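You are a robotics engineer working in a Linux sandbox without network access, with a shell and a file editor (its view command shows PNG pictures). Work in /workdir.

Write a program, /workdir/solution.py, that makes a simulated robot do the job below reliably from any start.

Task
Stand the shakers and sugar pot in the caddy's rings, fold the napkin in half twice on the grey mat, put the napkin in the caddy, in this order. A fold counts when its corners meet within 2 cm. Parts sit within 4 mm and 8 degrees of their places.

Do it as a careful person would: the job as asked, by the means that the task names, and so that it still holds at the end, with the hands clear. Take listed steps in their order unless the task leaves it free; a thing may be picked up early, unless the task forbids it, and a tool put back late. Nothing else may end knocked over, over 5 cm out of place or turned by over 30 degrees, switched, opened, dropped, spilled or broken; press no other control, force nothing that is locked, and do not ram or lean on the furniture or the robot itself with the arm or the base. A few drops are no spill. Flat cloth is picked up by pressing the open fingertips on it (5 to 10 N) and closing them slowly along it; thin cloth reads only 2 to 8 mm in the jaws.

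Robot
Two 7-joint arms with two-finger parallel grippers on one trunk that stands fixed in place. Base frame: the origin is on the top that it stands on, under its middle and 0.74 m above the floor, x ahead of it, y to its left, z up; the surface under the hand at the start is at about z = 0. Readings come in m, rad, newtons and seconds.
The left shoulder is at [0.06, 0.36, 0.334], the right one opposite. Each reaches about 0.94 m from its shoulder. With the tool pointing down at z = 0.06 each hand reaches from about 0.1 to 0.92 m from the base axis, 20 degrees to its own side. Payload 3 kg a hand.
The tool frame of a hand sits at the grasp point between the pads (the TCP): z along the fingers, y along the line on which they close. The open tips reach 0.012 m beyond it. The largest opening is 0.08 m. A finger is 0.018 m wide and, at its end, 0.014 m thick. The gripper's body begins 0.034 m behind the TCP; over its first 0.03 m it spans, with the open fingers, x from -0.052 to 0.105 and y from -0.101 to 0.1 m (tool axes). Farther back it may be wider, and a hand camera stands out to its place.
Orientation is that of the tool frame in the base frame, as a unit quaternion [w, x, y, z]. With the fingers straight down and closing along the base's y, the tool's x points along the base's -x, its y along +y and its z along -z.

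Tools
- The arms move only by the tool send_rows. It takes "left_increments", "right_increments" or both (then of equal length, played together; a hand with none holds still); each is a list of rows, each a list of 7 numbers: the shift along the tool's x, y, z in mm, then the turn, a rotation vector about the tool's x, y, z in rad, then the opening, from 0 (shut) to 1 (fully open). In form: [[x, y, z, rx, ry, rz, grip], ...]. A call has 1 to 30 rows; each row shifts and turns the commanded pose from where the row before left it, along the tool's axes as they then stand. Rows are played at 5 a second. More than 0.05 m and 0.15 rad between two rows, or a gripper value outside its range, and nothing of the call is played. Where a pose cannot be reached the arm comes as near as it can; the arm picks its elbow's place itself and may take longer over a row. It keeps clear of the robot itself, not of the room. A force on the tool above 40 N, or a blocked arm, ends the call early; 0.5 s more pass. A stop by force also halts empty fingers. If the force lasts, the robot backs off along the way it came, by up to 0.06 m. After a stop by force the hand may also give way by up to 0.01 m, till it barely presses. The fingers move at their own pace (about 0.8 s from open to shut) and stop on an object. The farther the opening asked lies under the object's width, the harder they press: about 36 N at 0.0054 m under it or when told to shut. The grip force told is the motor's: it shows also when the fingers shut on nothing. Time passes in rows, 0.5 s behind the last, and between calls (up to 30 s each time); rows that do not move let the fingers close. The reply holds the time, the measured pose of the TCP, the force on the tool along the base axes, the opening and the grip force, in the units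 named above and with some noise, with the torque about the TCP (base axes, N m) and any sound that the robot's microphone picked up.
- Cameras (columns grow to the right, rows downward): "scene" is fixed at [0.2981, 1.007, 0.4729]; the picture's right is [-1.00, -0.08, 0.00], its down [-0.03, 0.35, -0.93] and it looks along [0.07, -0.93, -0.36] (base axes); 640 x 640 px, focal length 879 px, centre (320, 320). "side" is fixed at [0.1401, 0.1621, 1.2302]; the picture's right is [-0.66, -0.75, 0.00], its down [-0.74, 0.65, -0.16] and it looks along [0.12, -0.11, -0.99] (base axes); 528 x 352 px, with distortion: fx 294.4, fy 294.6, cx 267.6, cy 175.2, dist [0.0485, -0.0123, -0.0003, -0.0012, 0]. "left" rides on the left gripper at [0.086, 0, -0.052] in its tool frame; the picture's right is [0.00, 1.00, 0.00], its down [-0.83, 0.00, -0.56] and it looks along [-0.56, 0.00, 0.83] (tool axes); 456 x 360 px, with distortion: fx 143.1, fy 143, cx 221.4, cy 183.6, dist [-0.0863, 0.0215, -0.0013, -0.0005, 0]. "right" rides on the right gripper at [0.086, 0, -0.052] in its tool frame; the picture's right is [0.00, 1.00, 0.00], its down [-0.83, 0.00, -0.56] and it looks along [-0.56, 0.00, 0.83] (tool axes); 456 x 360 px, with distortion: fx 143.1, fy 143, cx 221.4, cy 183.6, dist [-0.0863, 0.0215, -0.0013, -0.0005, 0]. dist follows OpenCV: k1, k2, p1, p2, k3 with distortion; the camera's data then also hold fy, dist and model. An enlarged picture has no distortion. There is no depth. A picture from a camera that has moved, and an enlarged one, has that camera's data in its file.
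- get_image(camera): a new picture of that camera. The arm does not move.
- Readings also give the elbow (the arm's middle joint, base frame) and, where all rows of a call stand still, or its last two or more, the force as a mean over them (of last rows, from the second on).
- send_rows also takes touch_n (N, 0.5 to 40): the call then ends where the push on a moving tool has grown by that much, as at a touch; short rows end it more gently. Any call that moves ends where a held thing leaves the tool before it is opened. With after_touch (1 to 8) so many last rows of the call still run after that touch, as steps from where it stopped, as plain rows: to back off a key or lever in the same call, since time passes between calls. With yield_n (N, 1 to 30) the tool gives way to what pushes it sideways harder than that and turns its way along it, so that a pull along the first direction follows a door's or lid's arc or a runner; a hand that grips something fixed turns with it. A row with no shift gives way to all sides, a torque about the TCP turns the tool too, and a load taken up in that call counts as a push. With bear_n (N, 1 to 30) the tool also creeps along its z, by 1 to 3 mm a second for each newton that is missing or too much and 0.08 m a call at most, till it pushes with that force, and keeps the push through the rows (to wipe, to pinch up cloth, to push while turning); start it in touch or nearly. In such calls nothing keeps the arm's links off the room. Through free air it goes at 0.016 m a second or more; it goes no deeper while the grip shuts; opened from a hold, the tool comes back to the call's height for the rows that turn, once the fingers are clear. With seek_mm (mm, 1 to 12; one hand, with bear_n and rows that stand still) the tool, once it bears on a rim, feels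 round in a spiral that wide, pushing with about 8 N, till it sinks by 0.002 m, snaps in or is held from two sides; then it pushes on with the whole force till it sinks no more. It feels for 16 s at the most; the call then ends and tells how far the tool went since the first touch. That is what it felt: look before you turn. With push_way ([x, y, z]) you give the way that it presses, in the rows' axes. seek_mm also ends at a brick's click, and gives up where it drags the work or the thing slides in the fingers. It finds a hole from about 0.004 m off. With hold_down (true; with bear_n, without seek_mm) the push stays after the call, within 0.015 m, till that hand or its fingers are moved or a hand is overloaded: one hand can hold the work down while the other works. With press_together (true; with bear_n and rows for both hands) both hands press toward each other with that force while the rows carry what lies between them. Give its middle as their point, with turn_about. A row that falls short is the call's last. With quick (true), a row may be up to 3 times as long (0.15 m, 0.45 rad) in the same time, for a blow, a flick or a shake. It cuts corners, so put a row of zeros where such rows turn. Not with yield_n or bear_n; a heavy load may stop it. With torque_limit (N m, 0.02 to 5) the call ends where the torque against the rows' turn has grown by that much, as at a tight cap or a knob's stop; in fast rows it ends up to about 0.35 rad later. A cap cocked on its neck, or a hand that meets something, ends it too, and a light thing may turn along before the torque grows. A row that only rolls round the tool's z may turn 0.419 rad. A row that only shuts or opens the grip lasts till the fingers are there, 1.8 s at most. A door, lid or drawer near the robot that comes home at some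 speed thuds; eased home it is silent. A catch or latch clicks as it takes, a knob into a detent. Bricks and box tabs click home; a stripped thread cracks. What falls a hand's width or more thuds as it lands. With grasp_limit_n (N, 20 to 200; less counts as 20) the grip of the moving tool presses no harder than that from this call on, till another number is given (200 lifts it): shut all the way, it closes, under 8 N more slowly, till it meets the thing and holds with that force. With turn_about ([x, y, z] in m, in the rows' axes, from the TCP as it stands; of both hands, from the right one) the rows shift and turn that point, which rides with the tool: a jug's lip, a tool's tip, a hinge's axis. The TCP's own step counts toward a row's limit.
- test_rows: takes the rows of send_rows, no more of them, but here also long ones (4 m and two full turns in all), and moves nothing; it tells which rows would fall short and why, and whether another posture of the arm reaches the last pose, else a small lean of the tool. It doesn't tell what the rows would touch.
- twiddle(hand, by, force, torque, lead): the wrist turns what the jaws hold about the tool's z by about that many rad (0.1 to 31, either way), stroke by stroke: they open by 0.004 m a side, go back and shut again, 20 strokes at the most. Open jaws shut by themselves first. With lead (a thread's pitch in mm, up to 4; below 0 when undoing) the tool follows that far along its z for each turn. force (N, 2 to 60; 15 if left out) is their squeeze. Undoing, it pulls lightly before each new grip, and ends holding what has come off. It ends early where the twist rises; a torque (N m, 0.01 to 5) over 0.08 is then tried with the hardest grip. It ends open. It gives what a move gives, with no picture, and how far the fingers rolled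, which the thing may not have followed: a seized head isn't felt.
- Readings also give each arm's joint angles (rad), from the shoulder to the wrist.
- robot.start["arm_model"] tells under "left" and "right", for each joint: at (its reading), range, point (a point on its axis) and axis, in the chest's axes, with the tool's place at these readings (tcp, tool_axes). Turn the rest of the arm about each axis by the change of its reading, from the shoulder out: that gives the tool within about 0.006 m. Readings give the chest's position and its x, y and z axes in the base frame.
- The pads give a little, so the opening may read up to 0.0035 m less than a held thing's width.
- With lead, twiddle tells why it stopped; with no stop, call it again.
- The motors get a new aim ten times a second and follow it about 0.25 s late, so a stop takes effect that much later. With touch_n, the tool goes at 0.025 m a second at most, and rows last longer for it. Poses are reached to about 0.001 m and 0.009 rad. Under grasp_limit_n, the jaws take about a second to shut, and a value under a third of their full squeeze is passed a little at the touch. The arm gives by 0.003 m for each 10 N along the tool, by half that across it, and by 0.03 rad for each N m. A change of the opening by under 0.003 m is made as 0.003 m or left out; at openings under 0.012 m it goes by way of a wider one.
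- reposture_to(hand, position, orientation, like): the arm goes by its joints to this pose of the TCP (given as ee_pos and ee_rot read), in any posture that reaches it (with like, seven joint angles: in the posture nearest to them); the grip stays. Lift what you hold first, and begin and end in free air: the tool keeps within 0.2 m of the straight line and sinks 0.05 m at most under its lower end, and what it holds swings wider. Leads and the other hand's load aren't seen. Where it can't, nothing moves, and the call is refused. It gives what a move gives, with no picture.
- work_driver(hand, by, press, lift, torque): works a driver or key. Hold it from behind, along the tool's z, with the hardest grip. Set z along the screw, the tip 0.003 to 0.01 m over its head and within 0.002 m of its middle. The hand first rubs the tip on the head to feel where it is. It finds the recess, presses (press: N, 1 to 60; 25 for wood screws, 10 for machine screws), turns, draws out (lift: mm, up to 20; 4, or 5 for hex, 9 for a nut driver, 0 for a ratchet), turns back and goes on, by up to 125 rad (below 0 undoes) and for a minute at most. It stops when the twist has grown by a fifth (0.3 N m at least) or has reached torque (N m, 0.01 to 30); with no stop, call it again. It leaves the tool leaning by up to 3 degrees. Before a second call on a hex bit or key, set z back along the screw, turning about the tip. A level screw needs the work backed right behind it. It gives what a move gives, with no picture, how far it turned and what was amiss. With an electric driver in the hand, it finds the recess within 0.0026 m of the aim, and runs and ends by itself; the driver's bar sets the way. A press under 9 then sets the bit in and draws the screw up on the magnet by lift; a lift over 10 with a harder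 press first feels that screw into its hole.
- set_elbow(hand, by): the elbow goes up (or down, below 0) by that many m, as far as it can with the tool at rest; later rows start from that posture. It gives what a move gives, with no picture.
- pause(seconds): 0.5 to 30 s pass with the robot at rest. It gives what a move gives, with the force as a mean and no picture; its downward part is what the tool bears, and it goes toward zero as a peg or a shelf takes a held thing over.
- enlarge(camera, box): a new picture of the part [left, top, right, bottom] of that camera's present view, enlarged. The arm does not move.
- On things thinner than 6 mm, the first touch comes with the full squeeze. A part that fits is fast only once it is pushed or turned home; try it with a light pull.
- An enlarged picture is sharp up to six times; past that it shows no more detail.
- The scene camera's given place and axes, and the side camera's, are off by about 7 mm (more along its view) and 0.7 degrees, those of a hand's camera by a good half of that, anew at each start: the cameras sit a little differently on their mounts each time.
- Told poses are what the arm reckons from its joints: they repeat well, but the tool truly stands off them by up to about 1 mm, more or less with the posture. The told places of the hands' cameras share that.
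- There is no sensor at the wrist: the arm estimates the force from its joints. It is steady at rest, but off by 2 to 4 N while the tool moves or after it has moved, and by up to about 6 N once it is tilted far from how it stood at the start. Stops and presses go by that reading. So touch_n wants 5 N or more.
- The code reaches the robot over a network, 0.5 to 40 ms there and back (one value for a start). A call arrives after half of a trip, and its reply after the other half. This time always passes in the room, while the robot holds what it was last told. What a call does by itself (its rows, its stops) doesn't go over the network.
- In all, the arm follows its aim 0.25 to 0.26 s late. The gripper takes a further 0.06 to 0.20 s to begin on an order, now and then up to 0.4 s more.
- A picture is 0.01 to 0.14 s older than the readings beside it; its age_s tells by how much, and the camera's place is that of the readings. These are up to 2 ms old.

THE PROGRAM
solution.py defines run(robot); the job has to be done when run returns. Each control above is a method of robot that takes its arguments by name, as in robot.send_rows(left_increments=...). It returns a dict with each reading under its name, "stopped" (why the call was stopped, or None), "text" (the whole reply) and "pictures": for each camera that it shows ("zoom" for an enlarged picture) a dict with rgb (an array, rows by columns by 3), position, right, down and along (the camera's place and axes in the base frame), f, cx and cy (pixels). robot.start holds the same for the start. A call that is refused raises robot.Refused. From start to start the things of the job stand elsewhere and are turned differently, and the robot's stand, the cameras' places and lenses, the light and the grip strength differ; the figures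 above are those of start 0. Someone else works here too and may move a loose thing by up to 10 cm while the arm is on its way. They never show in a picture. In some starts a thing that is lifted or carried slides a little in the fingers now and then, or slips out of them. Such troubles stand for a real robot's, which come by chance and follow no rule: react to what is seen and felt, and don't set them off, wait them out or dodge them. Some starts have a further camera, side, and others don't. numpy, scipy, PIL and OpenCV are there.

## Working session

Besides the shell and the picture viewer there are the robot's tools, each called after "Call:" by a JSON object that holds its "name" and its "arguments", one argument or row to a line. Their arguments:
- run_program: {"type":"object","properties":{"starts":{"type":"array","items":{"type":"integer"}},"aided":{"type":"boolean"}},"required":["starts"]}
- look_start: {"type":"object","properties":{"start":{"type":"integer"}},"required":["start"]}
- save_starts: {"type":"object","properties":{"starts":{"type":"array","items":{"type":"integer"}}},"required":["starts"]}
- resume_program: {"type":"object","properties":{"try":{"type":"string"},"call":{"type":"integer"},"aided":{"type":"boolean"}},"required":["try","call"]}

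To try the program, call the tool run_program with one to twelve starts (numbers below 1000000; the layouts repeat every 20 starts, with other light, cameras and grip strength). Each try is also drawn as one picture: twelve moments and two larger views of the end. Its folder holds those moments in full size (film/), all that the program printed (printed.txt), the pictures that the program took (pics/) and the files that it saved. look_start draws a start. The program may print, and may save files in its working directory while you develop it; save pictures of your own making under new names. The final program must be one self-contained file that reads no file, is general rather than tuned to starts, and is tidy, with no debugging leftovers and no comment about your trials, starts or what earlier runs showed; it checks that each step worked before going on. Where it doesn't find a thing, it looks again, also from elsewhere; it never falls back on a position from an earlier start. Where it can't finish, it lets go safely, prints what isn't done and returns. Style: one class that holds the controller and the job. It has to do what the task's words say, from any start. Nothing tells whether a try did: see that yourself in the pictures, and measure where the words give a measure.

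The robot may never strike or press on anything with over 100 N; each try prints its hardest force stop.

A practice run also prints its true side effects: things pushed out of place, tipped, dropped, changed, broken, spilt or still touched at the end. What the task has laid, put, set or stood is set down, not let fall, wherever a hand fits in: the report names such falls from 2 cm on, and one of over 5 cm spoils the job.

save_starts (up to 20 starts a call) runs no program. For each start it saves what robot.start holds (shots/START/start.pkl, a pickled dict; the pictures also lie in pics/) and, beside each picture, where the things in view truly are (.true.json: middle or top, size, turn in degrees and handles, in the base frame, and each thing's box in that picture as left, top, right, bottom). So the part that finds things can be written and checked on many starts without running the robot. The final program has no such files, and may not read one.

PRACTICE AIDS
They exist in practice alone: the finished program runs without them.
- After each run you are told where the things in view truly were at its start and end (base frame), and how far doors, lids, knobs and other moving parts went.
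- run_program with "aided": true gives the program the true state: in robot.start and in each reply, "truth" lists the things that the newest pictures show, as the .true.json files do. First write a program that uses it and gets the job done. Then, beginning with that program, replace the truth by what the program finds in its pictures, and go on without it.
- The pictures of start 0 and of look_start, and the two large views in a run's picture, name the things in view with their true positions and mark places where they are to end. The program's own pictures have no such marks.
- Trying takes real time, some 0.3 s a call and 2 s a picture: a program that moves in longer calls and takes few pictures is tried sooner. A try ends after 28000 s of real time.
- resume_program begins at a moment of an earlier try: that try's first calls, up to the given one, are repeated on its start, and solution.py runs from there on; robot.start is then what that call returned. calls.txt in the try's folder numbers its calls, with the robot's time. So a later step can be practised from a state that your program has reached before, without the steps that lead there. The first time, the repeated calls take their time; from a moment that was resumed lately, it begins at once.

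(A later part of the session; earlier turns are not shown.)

```bash
cd /workdir && cat src/20_pics.py; cat st.py s9.py; ls runs | tail -14
```

```text
# ---------------------------------------------------------------- pictures

def make_view(picture, mount=np.zeros(6)):
    """A picture with its camera, corrected by the mount's error (shift, turn) in the camera's own axes."""
    axes = np.array([picture["right"], picture["down"], picture["along"]], float).T
    return {"picture": picture, "rgb": np.float32(picture["rgb"]), "f": picture["f"],
            "centre": np.array([picture["cx"], picture["cy"]]) - 0.5,
            "eye": np.array(picture["position"]) + axes @ mount[:3],
            "axes": axes @ Rotation.from_rotvec(mount[3:]).as_matrix()}


def project(view, points):
    local = (points - view["eye"]) @ view["axes"]
    return view["f"] * local[..., :2] / np.maximum(local[..., 2:], 1e-4) + view["centre"]


def on_plane(view, pixels, z=0.0):
    rays = at((pixels - view["centre"]) / view["f"], 1.0) @ view["axes"].T
    return (view["eye"] + rays * ((z - view["eye"][2]) / rays[..., 2:]))[..., :2]


def sample(image, pixels):
    """The picture's values at any array of pixel places; NaN outside of it."""
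    flat = np.float32(np.clip(pixels, -1e4, 1e4)).reshape(-1, 2)
    padded = np.concatenate([flat, np.zeros((-len(flat) % 1024, 2), np.float32)]).reshape(-1, 1024, 2)
    values = cv2.remap(image, padded, None, cv2.INTER_LINEAR, borderMode=cv2.BORDER_CONSTANT,
                       borderValue=(np.nan,) * 4)
    return values.reshape((-1,) + image.shape[2:])[:len(flat)].reshape(pixels.shape[:-1] + image.shape[2:])


def floor_grid(low, high, cell):
    return np.stack(np.meshgrid(np.arange(low[0], high[0], cell), np.arange(low[1], high[1], cell),
                                indexing="ij"), -1)


def log_colour(view, blur):
    return np.log(cv2.GaussianBlur(view["rgb"], (0, 0), blur) + 6.0)


def largest_blob(mask):
    labels, count = ndimage.label(mask)
    if count == 0:
        return mask
    return labels == 1 + np.argmax(np.bincount(labels.ravel())[1:])


def disc(radius):
    return cv2.getStructuringElement(cv2.MORPH_ELLIPSE, (2 * radius + 1, 2 * radius + 1))


def opened(mask, radius):
    return cv2.morphologyEx(np.uint8(mask), cv2.MORPH_OPEN, disc(radius)) > 0


def closed(mask, radius):
    return cv2.morphologyEx(np.uint8(mask), cv2.MORPH_CLOSE, disc(radius)) > 0


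def steps_across(view, image, points, normals, reach, least):
    """Pixels where the image rises most steeply near 3D points along their normals, and which were found."""
    offsets = np.arange(-reach, reach + 1e-6, 0.0005)
    profiles = sample(image, project(view, points[:, None] + offsets[:, None] * normals[:, None]))
    slopes = np.nan_to_num(profiles[:, 4:] - profiles[:, :-4])
    best = np.clip(np.argmax(slopes, 1), 1, slopes.shape[1] - 2)
    before, peak, after = (slopes[np.arange(len(best)), best + k] for k in (-1, 0, 1))
    shift = np.clip((after - before) / (2 * (2 * peak - before - after) + 1e-9), -1, 1)
    found = (peak > least) & (peak >= np.maximum(before, after))
    return project(view, points + (offsets[best + 2] + 0.0005 * shift)[:, None] * normals), found


# ---------------------------------------------------------------- the mat, and the cameras' mounts

def find_mat(view):
    """The big patch that is bluer than the table, as a box; None if there is none."""
    grid = floor_grid((0.0, -0.8), (0.85, 0.3), 0.003)
    colour = sample(log_colour(view, 1.5), project(view, at(grid, 0.0)))
    blue, green = colour[..., 2] - colour[..., 0], colour[..., 1] - (colour[..., 0] + colour[..., 2]) / 2
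    plain = (np.abs(blue) < 0.45) & (np.abs(green) < 0.16)
    if plain.sum() < 5000:
        return None
    level = cv2.threshold(np.uint8((blue[plain] + 0.5) * 255), 0, 255, cv2.THRESH_OTSU)[0] / 255 - 0.5
    blob = largest_blob(opened(closed(plain & (blue > level), 2), 12))
    if blob.sum() < 5000:
        return None
    box = bounding_box(grid[blob])
    return box if blob.sum() * 0.003 ** 2 > 0.7 * box[3] * box[4] else None


def fit_mounts(pictures, mat):
    """Fit the mat's box and each hand camera's mount to the mat's edges in (hand, picture) pairs."""
    def mount(x, hand):
        return x[5:11] if hand == "left" else x[11:17]

    def sides(box):
        corners = rectangle(box)
        edges = np.roll(corners, -1, 0) - corners
        return corners, edges, unit(edges[:, ::-1] * [1, -1])

    def misses(x, seen):
        corners, _, normals = sides(x[:5])
        off = [((on_plane(make_view(picture, mount(x, hand)), pixels) - corners[side]) * normals[side]).sum(1)
               for hand, picture, pixels, side in seen]
        return np.concatenate(off + [x[5:] * np.tile([0.05] * 3 + [0.03] * 3, 2)]) * 1000

    x = np.r_[mat, np.zeros(12)]
    side = np.repeat(np.arange(4), 40)
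    part = np.tile(np.linspace(0.04, 0.96, 40), 4)[:, None]
    for reach in (0.03, 0.01, 0.004):
        corners, edges, normals = sides(x[:5])
        seen = []
        for hand, picture in pictures:
            view = make_view(picture, mount(x, hand))
            grey = cv2.GaussianBlur(view["rgb"].mean(2), (0, 0), 0.8)
            pixels, found = steps_across(view, grey, at(corners[side] + part * edges[side], 0.0),
                                         at(normals[side], 0.0), reach, 8.0)
            seen.append((hand, {**picture, "rgb": 0}, pixels[found], side[found]))
        x = least_squares(misses, x, args=(seen,), loss="soft_l1" if reach > 0.02 else "cauchy",
                          f_scale=reach * 120, x_scale=0.003, max_nfev=25).x
    share = np.sum(np.abs(misses(x, seen)[:-12]) < 1.0) / (len(side) * len(pictures))
    return x[:5], {hand: mount(x, hand) for hand in HANDS}, share
# st.py run: one line per start: pinch 1 (corner-tcp L,R) | fold 1 (B-A, C-D) | pinch 2 | fold 2 (B,C,D - A) | tray
import sys,glob,re,ast,numpy as np
f=lambda v:'(%d %d %d)'%tuple(np.round(v))
for d in sorted(glob.glob(f'/workdir/runs/{sys.argv[1]}'+'*'),key=lambda d:(d[:17],int(d.split('start')[1]))):
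    L=open(d+'/log.txt').read().split('\n'); E=[]; s=d[23:]; tcp=None
    for l in L:
        m=re.search(r'K (\w+) (\[\[.*\]\])',l)
        if m: E.append((m.group(1),np.array(ast.literal_eval(m.group(2))),tcp))
        if '] tcp ' in l: tcp=np.array(ast.literal_eval(l.split('tcp ')[1]))*1000
        if '] VAR' in l: s+=' '+re.sub(r'0\.0|[(), ]+',' ',l.split('VAR')[1]).replace('  ',' ').strip()+':'
    tags=[e[0] for e in E]; s+=' n%d'%tags.count('seen0')
    if 'seen1' in tags:
        i=len(tags)-1-tags[::-1].index('seen1'); h=max(j for j in range(i) if tags[j]=='held'); K,T=E[h][1:]
        B=np.argmin(np.linalg.norm(K-T[0],axis=1)); C=np.argmin(np.linalg.norm(K-T[1],axis=1)); A,D=sorted(set(range(4))-{B,C},key=lambda j:E[i][1][j,0])[:2]
        if '-p' in sys.argv: s+=' p'+f(K[B]-T[0])+f(K[C]-T[1])
        K=E[i][1]; s+=' F1'+f(K[B]-K[A])+f(K[C]-K[D])
        for t,K,T in E[i+1:]:
            sp=np.linalg.norm(K[:,None]-K,axis=2).max()
            if t=='held' and '-p' in sys.argv and sp>200: s+=' p'+f(K[C]-T[1])+f(K[D]-T[1])
            if t=='seen2': s+=' |'+''.join(f(K[j]-K[A]) for j in (B,C,D))+' %d'%sp
    tr=[l.split('Trouble:')[1][:60] for l in L if 'Trouble' in l]
    print(s,*(['T%d'%len(tr),tr[-1]] if tr else []))
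# s9.py run: per transfer: corner offsets from their mean before -> change
import sys,glob,re,ast,numpy as np
f=lambda v:'(%s)'%' '.join('%d'%x for x in np.round(v))
sp=lambda K:np.linalg.norm(K[:,None]-K,axis=2).max()
rows=[]
for d in sorted(sum([glob.glob(f'/workdir/runs/{a}*') for a in sys.argv[1:] if a[0]!='-'],[]),key=lambda d:(d[:17],int(d.split('start')[1]))):
    L=open(d+'/log.txt').read().split('\n'); E=[]; var=''
    for l in L:
        m=re.search(r'K (\w+) (\[\[.*\]\])',l)
        if m: E.append((m.group(1),np.array(ast.literal_eval(m.group(2)))))
        if '] VAR' in l: var=l.split('VAR')[1]
        if '] w pinch' in l: E.append(('w',ast.literal_eval(l.split('pinch ')[1])))
        if 'Trouble' in l: E.append(('T',None))
    tags=[e[0] for e in E]
    if 'seen2' not in tags: rows.append((var,d[14:]+var+' no fold')); continue
    i=tags.index('seen2'); K=[e[1] for e in E[:i] if e[0]=='aimed'][-1]; o=np.argsort(K[:,0]); K1=[e[1] for e in E[:tags.index('seen1')] if e[0]=='mid'][-1]
    A,B=sorted(o[:2],key=lambda k:K1[k,2]); D,C=sorted(o[2:],key=lambda k:K1[k,2]); o=[A,B,C,D]
    P=E[i][1][o]; s=d[14:]+var+' '+''.join(f((P[j]-P.mean(0))[:2]) for j in range(4))+' %d'%sp(P); x=''; act=False
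    for t,K in E[i+1:]:
        if t=='w': x+=' w%.0f/%.0f'%(K[0]*1000,K[-1]*1000); act=True
        if t=='T': x+=' T'
        if t=='sqdown': x+=' sq'; act=True
        if t=='seen2' and act:
            Q=K[o]; D=Q-P; D=D-D.mean(0); s+='\n     '+x+' d'+''.join(f(D[j][:2]) for j in range(4))+' z%d -> %d'%(Q[:,2].max(),sp(Q)); P=Q; x=''; act=False
    rows.append((var,s+x))
for v,s in sorted(rows,key=lambda r:r[0]): print(s)
109_start4
109_start5
109_start6
109_start7
109_start8
109_start9
110_start0
110_start2
110_start3
110_start4
110_start5
110_start6
110_start7
110_start8
```

```bash
cd /workdir && cp -r src /tmp/src_110 && cp e.py e110.py && python3 st.py 109 && python3 st.py 110 && grep -h "shape\|tray\| aim " runs/110_start*/log.txt | head -70; cat runs/110_start0/printed.txt | head -20; ls runs/110_start0
```

```text
0 0: n4 F1(1 6 -4)(-1 -9 7) |(0 9 1)(-12 0 6)(0 3 10) 15 |(0 9 1)(-12 0 6)(0 3 10) 15 |(1 10 1)(2 -2 2)(37 1 20) 42 |(-3 11 0)(-3 -1 1)(10 11 39) 41 |(-1 12 -1)(-1 0 2)(1 15 20) 25 T1  stopped in row 10 (right hand): the force on the tool passe
2 1: n4 F1(4 3 -2)(-1 -5 5) |(3 7 1)(-7 4 3)(7 4 11) 16 |(3 7 1)(-7 4 3)(7 4 11) 16 |(-1 13 11)(-10 -1 12)(6 4 8) 17 |(5 8 11)(-2 -2 21)(11 0 21) 23 |(12 -4 -5)(27 -30 -8)(23 -24 -9) 41
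3 2: n4 F1(-12 -9 14)(-16 -12 9) |(-14 -19 0)(-18 -11 0)(-11 -5 19) 23 |(-14 -19 0)(-18 -11 0)(-11 -5 19) 23 |(-12 -27 0)(-13 -24 1)(-1 -25 4) 29 |(-26 -28 0)(-25 -28 1)(-10 -32 6) 38 |(-5 -27 -10)(-7 -29 -10)(3 -31 0) 31
4 0: n4 F1(3 4 -2)(-2 -9 7) |(1 7 1)(-7 -2 7)(2 5 12) 13 |(1 7 1)(-7 -2 7)(2 5 12) 13 |(27 7 1)(28 1 1)(31 4 12) 33 |(-7 16 -7)(-8 -1 -4)(-21 3 10) 25 T2  stopped in row 14 (right hand): the force on the tool passe
5 1: n4 F1(4 4 -3)(-1 -6 5) |(2 8 1)(-11 -5 8)(8 -7 2) 20 |(2 8 1)(-11 -5 8)(8 -7 2) 20 |(21 3 9)(-5 -6 1)(19 -15 14) 28 |(11 8 12)(-13 -3 0)(9 -8 22) 31 |(21 6 2)(-4 0 2)(39 -3 0) 43 T3  stopped in row 5 (right hand): the force on the tool passed
6 2: n4 F1(2 5 -3)(-2 -8 6) |(0 9 1)(-14 5 5)(-3 6 10) 15 |(0 9 1)(-14 5 5)(-3 6 10) 15 |(1 7 0)(-16 -1 0)(-7 -2 8) 18 |(0 7 0)(-20 -2 0)(-10 -3 1) 21 |(-3 6 2)(-26 -3 -4)(-12 -4 -1) 26
7 0: n4 F1(3 3 -2)(0 -7 6) |(1 7 1)(-7 0 8)(4 4 10) 12 |(1 7 1)(-7 0 8)(4 4 10) 12 |(8 10 0)(7 3 2)(40 -1 19) 44 |(-6 12 -2)(-15 7 -2)(-1 10 37) 41 |(-3 11 0)(-7 7 -2)(-28 8 25) 38 T1  stopped in row 5 (right hand): the force on the tool passed
8 1: n3 F1(2 5 -4)(-2 -9 6) |(1 9 1)(-17 -1 8)(-2 8 13) 21 |(1 9 1)(-17 -1 8)(-2 8 13) 21 |(5 11 18)(-17 -10 0)(-13 -1 21) 35 |(1 7 1)(-14 -11 9)(-13 -14 22) 32 |(3 7 3)(-9 -18 7)(-1 -21 3) 28 T1  stopped in row 9 (right hand): the force on the tool passed
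9 2: n3 F1(3 4 -2)(-1 -7 4) |(3 6 1)(-8 0 6)(0 5 4) 13 |(3 6 1)(-8 0 6)(0 5 4) 13 |(3 8 1)(-11 4 6)(0 5 8) 15 |(11 7 0)(-4 4 0)(18 0 6) 23 |(9 5 2)(-6 1 0)(15 6 11) 24
10 0: n4 F1(1 4 -2)(-4 -8 8) |(-1 7 1)(-16 -4 0)(-3 4 13) 20 |(-1 7 1)(-16 -4 0)(-3 4 13) 20 |(-6 15 8)(-9 -4 -2)(-7 -1 25) 27 |(-18 18 0)(-27 3 -10)(-17 5 7) 28 |(-6 12 0)(1 1 2)(-18 1 4) 19 T1  stopped in row 4 (left hand): the force on the tool passed 
11 1: n4 F1(2 5 -5)(0 -5 7) |(1 11 0)(-5 0 4)(5 3 9) 13 |(1 11 0)(-5 0 4)(5 3 9) 13 |(5 10 0)(4 0 0)(11 1 0) 11 |(3 11 1)(2 1 1)(9 -2 -1) 14 |(5 11 5)(9 -2 6)(20 -1 2) 20
12 2: n3 F1(2 7 -4)(-3 -8 5) |(1 10 1)(-9 -2 6)(4 4 12) 16 |(1 10 1)(-9 -2 6)(4 4 12) 16 |(3 10 1)(1 -3 1)(31 -4 15) 34 |(-3 11 0)(-3 -4 0)(44 -3 11) 50 |(-11 10 -1)(-14 -2 -1)(14 2 26) 39
0 0: n4 F1(6 4 -1)(0 -5 5) |(5 6 1)(-10 -5 0)(8 -3 8) 19 |(5 6 1)(-10 -5 0)(8 -3 8) 19 |(6 5 1)(-11 -4 0)(8 -10 2) 20
2 1: n4 F1(5 4 -1)(2 -3 4) |(4 7 1)(-4 -2 1)(9 -4 6) 14 |(4 7 1)(-4 -2 1)(9 -4 6) 14 |(6 17 -1)(-3 8 1)(9 8 5) 18
3 2: n3 F1(5 5 -1)(0 -6 5) |(4 5 1)(-3 2 6)(8 4 12) 14 |(4 5 1)(-3 2 6)(8 4 12) 14 |(-1 22 -7)(-10 27 -3)(3 33 0) 33
4 3: n4 F1(6 4 -1)(0 -7 5) |(4 6 1)(-8 -3 4)(6 -1 3) 15 |(4 6 1)(-8 -3 4)(6 -1 3) 15 |(9 15 -2)(-7 9 -2)(29 11 4) 36
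5 0: n4 F1(5 4 -2)(1 -5 4) |(4 6 1)(-13 -4 6)(2 -5 5) 20 |(4 6 1)(-13 -4 6)(2 -5 5) 20 |(4 7 1)(-14 -5 0)(4 -5 3) 21
6 1: n4 F1(4 5 -1)(2 -5 5) |(3 6 1)(-17 -3 1)(0 -3 6) 21 |(3 6 1)(-17 -3 1)(0 -3 6) 21 |(2 6 1)(-16 -7 0)(2 -7 5) 22
7 2: n4 F1(3 3 -2)(1 -6 7) |(2 6 1)(-4 -3 7)(5 0 5) 12 |(2 6 1)(-4 -3 7)(5 0 5) 12 |(5 15 0)(-3 3 4)(18 13 11) 24
8 3: n4 F1(4 4 -1)(1 -8 6) |(2 5 1)(-2 -3 7)(9 9 12) 17 |(2 5 1)(-2 -3 7)(9 9 12) 17 |(8 14 -5)(-1 12 -3)(12 20 3) 23
[54 109s]    pic left aim look
[54 109s] aim left 0.0015000000000000221 0.0010000000000000217
[55 109s]    pic right aim look
[55 109s] aim right -0.0004999999999999796 0.0020000000000000226
[55 109s] w aim [286. -43.] [617. -44.]
[81 168s] shape 1 [[248, -302], [587, -277], [593, -107], [242, -135]] [ 5.  2. 17. -1.] 0.964
[83 173s]    pic left aim look
[83 173s] aim left -0.0004999999999999796 -0.008999999999999987
[84 173s]    pic right aim look
[84 173s] aim right -0.001999999999999981 -0.007999999999999986
[84 173s] w aim [ 585. -116.] [ 585. -269.]
[54 110s]    pic left aim look
[54 110s] aim left 0.002500000000000023 0.0020000000000000226
[55 110s]    pic right aim look
[55 110s] aim right 2.0816681711721685e-17 0.0020000000000000226
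[55 110s] w aim [286. -42.] [618. -45.]
[80 164s] shape 1 [[248, -294], [584, -273], [591, -105], [243, -130]] [ 2. -0. 14. -3.] 0.969
[82 170s]    pic left aim look
[82 170s] aim left -0.001999999999999981 -0.009499999999999988
[83 170s]    pic right aim look
[83 170s] aim right -0.002999999999999982 -0.006499999999999985
[83 170s] w aim [ 582. -115.] [ 581. -266.]
[48 95s]    pic left aim look
[48 95s] aim left -0.0004999999999999796 -0.001999999999999981
[49 95s]    pic right aim look
[49 95s] aim right -0.001999999999999981 0.0020000000000000226
[49 95s] w aim [288. -46.] [618. -47.]
[74 148s] shape 1 [[251, -304], [585, -278], [592, -107], [242, -138]] [ 0.  4. 16. -1.] 0.967
[76 153s]    pic left aim look
[76 153s] aim left 0.0005000000000000213 -0.013999999999999992
[77 153s]    pic right aim look
[77 153s] aim right -0.002999999999999982 -0.008499999999999987
[77 153s] w aim [ 583. -121.] [ 582. -269.]
[54 112s]    pic left aim look
[54 112s] aim left 0.0015000000000000221 2.0816681711721685e-17
[55 112s]    pic right aim look
[55 112s] aim right -0.00099999999999998 0.0015000000000000221
[55 112s] w aim [287. -47.] [617. -49.]
[80 165s] shape 1 [[246, -308], [579, -280], [586, -111], [237, -142]] [-1.  2. 15. -2.] 0.972
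[82 171s]    pic left aim look
[82 171s] aim left 0.0015000000000000221 -0.009499999999999988
[83 171s]    pic right aim look
[83 171s] aim right -0.0004999999999999796 -0.0059999999999999845
[83 171s] w aim [ 578. -120.] [ 579. -274.]
[55 113s]    pic left aim look
[55 113s] aim left 0.0010000000000000217 0.0010000000000000217
[56 113s]    pic right aim look
[56 113s] aim right 0.0005000000000000213 0.0010000000000000217
[56 113s] w aim [286. -46.] [618. -48.]
[81 166s] shape 1 [[249, -300], [584, -275], [590, -107], [242, -135]] [ 2.  0. 15. -3.] 0.973
[83 171s]    pic left aim look
[83 171s] aim left 2.0816681711721685e-17 -0.008499999999999987
[84 171s]    pic right aim look
[84 171s] aim right -0.001999999999999981 -0.007499999999999986
[84 171s] w aim [ 583. -116.] [ 582. -267.]
[54 107s]    pic left aim look
[54 107s] aim left 0.0010000000000000217 2.0816681711721685e-17
[55 107s]    pic right aim look
[55 107s] aim right 0.0015000000000000221 0.0030000000000000235
[55 107s] w aim [288. -46.] [621. -48.]
[80 160s] shape 1 [[249, -303], [588, -278], [592, -110], [241, -136]] [ 4.  1. 17. -1.] 0.968
[82 165s]    pic left aim look
[82 165s] aim left -0.0024999999999999814 -0.010499999999999989
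[83 165s]    pic right aim look
[83 165s] aim right -0.004999999999999984 -0.006999999999999985
[83 165s] w aim [ 582. -121.] [ 582. -271.]
[54 109s]    pic left aim look
[54 109s] aim left 0.0015000000000000221 -0.001999999999999981
[55 109s]    pic right aim look
[55 109s] aim right 0.002500000000000023 0.002500000000000023
calls.txt
film
film.png
log.txt
p003.pkl
p005.pkl
p007.pkl
p009.pkl
p013.pkl
p015.pkl
p018.pkl
p019.pkl
p021.pkl
p027.pkl
p034.pkl
p051.pkl
p054.pkl
p055.pkl
p060.pkl
p061.pkl
p081.pkl
p083.pkl
p084.pkl
p089.pkl
p104.pkl
p106.pkl
p115.pkl
p124.pkl
pics
printed.txt
solution.py
start.pkl
state.pkl
```

```bash
cd /workdir && cat src/30_things.py | head -190
```

```text
# ---------------------------------------------------------------- the caddy, the shakers and the pot

def tints(view, blur=1.0):
    """Log red/green and log green/blue of each pixel, against the picture's neutral grey."""
    colour = log_colour(view, blur)
    ratios = colour[..., :2] - colour[..., 1:]
    grey = (np.abs(ratios).max(2) < 0.25) & (colour[..., 1] > np.median(colour[..., 1]) - 0.2)
    return ratios - (np.median(ratios[grey], 0).astype(np.float32) if grey.sum() > 500 else 0)


def gradients(view, blur):
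    colour = log_colour(view, blur)
    return [cv2.Sobel(colour, cv2.CV_32F, dx, 1 - dx, ksize=3) / 8 for dx in (1, 0)]


def edge_strength(view, slopes, points, tangents, shifts, scale):
    """For each level shift of some 3D edge points, how clearly (0 to 1) those in view lie on edges."""
    normals = unit(project(view, points + 0.001 * tangents) - project(view, points))[:, ::-1] * [1, -1]
    pixels = project(view, points + at(shifts, 0.0)[:, None])
    across = sample(slopes[0], pixels) * normals[:, :1] + sample(slopes[1], pixels) * normals[:, 1:]
    size = np.abs(across.mean(2)) + 2 * np.abs(across - across.mean(2, keepdims=True)).mean(2)
    return np.nansum(size / (size + scale), 1) / np.maximum(np.isfinite(size).sum(1), 0.6 * len(points))


def circle(centre, radius, z, count):
    """Points and tangents of a level circle."""
    angles = np.arange(count) * 2 * np.pi / count
    return at(centre + radius * direction(angles), z), at(direction(angles + np.pi / 2), 0.0)


def caddy_edges(caddy):
    curves = [circle(in_frame(caddy, place), bore + wall, CADDY_TOP, 40)
              for _, place, bore in RINGS for wall in (0.0, RING_WALL)]
    for half in (TRAY_HALF, TRAY_HALF - TRAY_WALL):
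        corners = rectangle((*caddy, 2 * half, 2 * half))
        for a, b in zip(corners, np.roll(corners, -1, 0)):
            curves.append((at(np.linspace(a, b, 22)[1:-1], CADDY_TOP), np.tile(at(unit(b - a), 0.0), (20, 1))))
    return [np.concatenate(part) for part in zip(*curves)]


def find_caddy(view):
    """Rough (x, y, angle) of the caddy from its brass frame and ring plate; None if it isn't seen."""
    cell, size = 0.003, 67
    grid = floor_grid((0.0, -0.45), (0.95, 0.7), cell)
    tint = sample(tints(view), project(view, at(grid, 0.018)))
    brass = np.float32((tint[..., 1] > 0.4) & (tint[..., 0] < 0.75))
    local = floor_grid([-size * cell] * 2, [(size + 0.5) * cell] * 2, cell)
    best = (0.0, None)
    for angle in np.arange(-0.6, 0.61, 0.04):
        x, y = local @ direction(angle), local @ left_of(direction(angle))
        square = np.maximum(np.abs(x), np.abs(y))
        plate = (x < -TRAY_HALF) & (x > -0.175) & (np.abs(y) < 0.1)
        frame = np.abs(square - TRAY_HALF + 0.002) < 0.004
        bare = (square < 0.095) | ((np.abs(square - 0.133) < 0.006) & (x > -0.11))
        model = np.float32(0.6 * frame / frame.sum() + 0.4 * plate / plate.sum() - bare / bare.sum())
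        match = cv2.filter2D(brass, -1, model, borderType=cv2.BORDER_CONSTANT)
        where = np.unravel_index(np.argmax(match), match.shape)
        if match[where] > best[0]:
            best = (match[where], np.r_[grid[where], angle])
    return best[1] if best[0] > 0.5 else None


def fit_caddy(view, caddy, reach, turn):
    """The caddy's pose fitted to the rims of its rings and tray, and how well they match."""
    slopes = gradients(view, 0.8)

    def scores(angle, shifts):
        return edge_strength(view, slopes, *caddy_edges(caddy + [0, 0, angle]), shifts, 0.05)

    shifts = floor_grid([-reach] * 2, [reach + 1e-6] * 2, 0.001).reshape(-1, 2)
    angles = np.arange(-turn, turn + 1e-6, 0.008)
    table = np.array([scores(angle, shifts) for angle in angles])
    row, column = np.unravel_index(np.argmax(table), table.shape)
    start = np.r_[shifts[column], angles[row]]
    fine = minimize(lambda x: -scores(x[2] if turn else 0.0, x[None, :2])[0], start, method="Nelder-Mead",
                    options={"initial_simplex": start + np.r_[[[0, 0, 0]], np.diag([5e-4, 5e-4, 3e-3])],
                             "xatol": 1e-4, "fatol": 1e-3})
    return caddy + fine.x * [1, 1, bool(turn)], -fine.fun


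def band_colour(view, kind):
    """How much (0 to 1) each pixel has the colour of the band round such a thing."""
    tint = tints(view, 0.8)
    if kind == "shaker":
        return np.clip(np.minimum(tint[..., 0] - 0.02, 0.06 - 2.0 * tint[..., 1]) / 0.1, 0, 1)
    return np.clip(np.minimum(-tint[..., 0] - 0.1, 0.3 + 2.0 * tint[..., 1]) / 0.15, 0, 1)


def hold_point(thing):
    """Where on its axis a thing is gripped. It stands if its yaw is None, else it lies with its top that way."""
    shape = THINGS[thing.kind]
    return at(thing.place, thing.floor + shape["hold" if thing.yaw is None else "radius"])


def girdle(thing, eye, radius, height, angles):
    """Points and tangents of a circle round a thing's axis, at angles from the side that faces the eye."""
    axis = UP if thing.yaw is None else at(direction(thing.yaw), 0.0)
    centre = hold_point(thing) + (height - THINGS[thing.kind]["hold"]) * axis
    across = unit(np.cross(axis, eye - centre))
    plane = np.array([np.cross(across, axis), across])
    return centre + radius * direction(angles) @ plane, direction(angles + np.pi / 2) @ plane


def band_match(view, colour, thing, shifts):
    """For each level shift of a thing, how much (0 to 1) its band shows the colour and its surroundings don't."""
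    shape = THINGS[thing.kind]

    def mean(radius, heights):
        points = np.concatenate([girdle(thing, view["eye"], radius, z, np.linspace(-1.2, 1.2, 7))[0] for z in heights])
        return np.nan_to_num(sample(colour, project(view, points + at(shifts, 0.0)[:, None]))).mean(1)

    beside = mean(shape["radius"] + 0.03, shape["band"][:1]) + mean(0.008, (THING_TOP - 0.008,))
    return mean(shape["radius"], np.linspace(*shape["band"], 3)) - beside


def thing_edges(view, thing):
    """Points and tangents of the edges that a thing shows to a camera."""
    shape = THINGS[thing.kind]
    around = np.arange(48) * np.pi / 24
    surface = np.concatenate([girdle(thing, view["eye"], r, z, around)[0] for r, z in shape["outline"]])
    hull = surface[cv2.convexHull(np.float32(project(view, surface)), returnPoints=False)[:, 0]]
    curves = [girdle(thing, view["eye"], r, z, np.linspace(-1.4, 1.4, 20)) for r, z in shape["rims"]]
    for a, b in zip(hull, np.roll(hull, -1, 0)):
        count = max(1, round(length(b - a) / 0.003))
        curves.append((a + (b - a) * (np.arange(count)[:, None] + 0.5) / count, np.tile(unit(b - a), (count, 1))))
    return [np.concatenate(part) for part in zip(*curves)]


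def fit_thing(views, thing, reach, yaws=(None,)):
    """The pose near a thing's, with one of some yaws, that fits best; and its edges' and band's match in each view."""
    maps = [(view, gradients(view, 0.8), band_colour(view, thing.kind)) for view in views]

    def best_of(poses, span, cell):
        shifts = floor_grid([-span] * 2, [span + 1e-6] * 2, cell).reshape(-1, 2)
        best = (-np.inf,)
        for pose in poses:
            edges = np.array([edge_strength(view, slopes, *thing_edges(view, pose), shifts, 0.02)
                              for view, slopes, _ in maps])
            band = np.array([band_match(view, colour, pose, shifts) for view, _, colour in maps])
            merit = (edges + 0.3 * band).sum(0)
            k = np.argmax(merit)
            if merit[k] > best[0]:
                best = (merit[k], pose._replace(place=pose.place + shifts[k]), edges[:, k], band[:, k])
        return best[1:]

    thing = best_of([thing._replace(yaw=yaw) for yaw in yaws], reach, max(0.001, reach / 14))[0]
    turns = [None] if thing.yaw is None else thing.yaw + np.linspace(-0.16, 0.16, 9)
    return best_of([thing._replace(yaw=yaw) for yaw in turns], 0.003, 0.0004)


def spot_things(views, kind, count):
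    """The places on the table where the views agree best on the colour of such a thing's band, best first."""
    cell = 0.004
    grid = floor_grid((0.0, -0.55), (0.75, 0.55), cell)
    seen = []
    for view in views:
        colour = np.nan_to_num(sample(band_colour(view, kind), project(view, at(grid, 0.035))))
        seen.append(ndimage.gaussian_filter(colour, 0.014 / cell) - ndimage.gaussian_filter(colour, 0.04 / cell))
    match = np.sqrt(np.sort(np.clip(seen, 0, 1), 0)[-2:].prod(0))
    spots = []
    while len(spots) < count and match.max() > 0.01:
        spots.append(grid[np.unravel_index(np.argmax(match), match.shape)])
        match[np.linalg.norm(grid - spots[-1], axis=2) < 0.04] = 0
    return spots


def find_things(views, wanted, taken):
    """Those of the wanted kinds of things that two or more views show, apart from the taken places."""
    found = []
    for kind in sorted(set(wanted)):
        fits = []
        for spot in spot_things(views, kind, wanted.count(kind) + len(taken) + 2):
            if all(length(spot - place) > 0.03 for place in taken):
                thing, edges, band = fit_thing(views, Thing(kind, spot, None, 0.0), 0.028, ANY_YAW)
                print("   cand", kind, (spot * 1000).round(), (thing.place * 1000).round(), thing.yaw, edges, band)
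                if np.sort(edges)[-2] > 0.55 and np.sort(band)[-2:].sum() > 0.45:
                    fits.append((np.sort(edges + 0.3 * band)[-2:].sum(), thing))
        for _, thing in sorted(fits, key=lambda fit: -fit[0]):
            if (sum(other.kind == kind for other in found) < wanted.count(kind)
                    and all(length(other.place - thing.place) > 0.03 for other in found)):
                found.append(thing)
    return found
```

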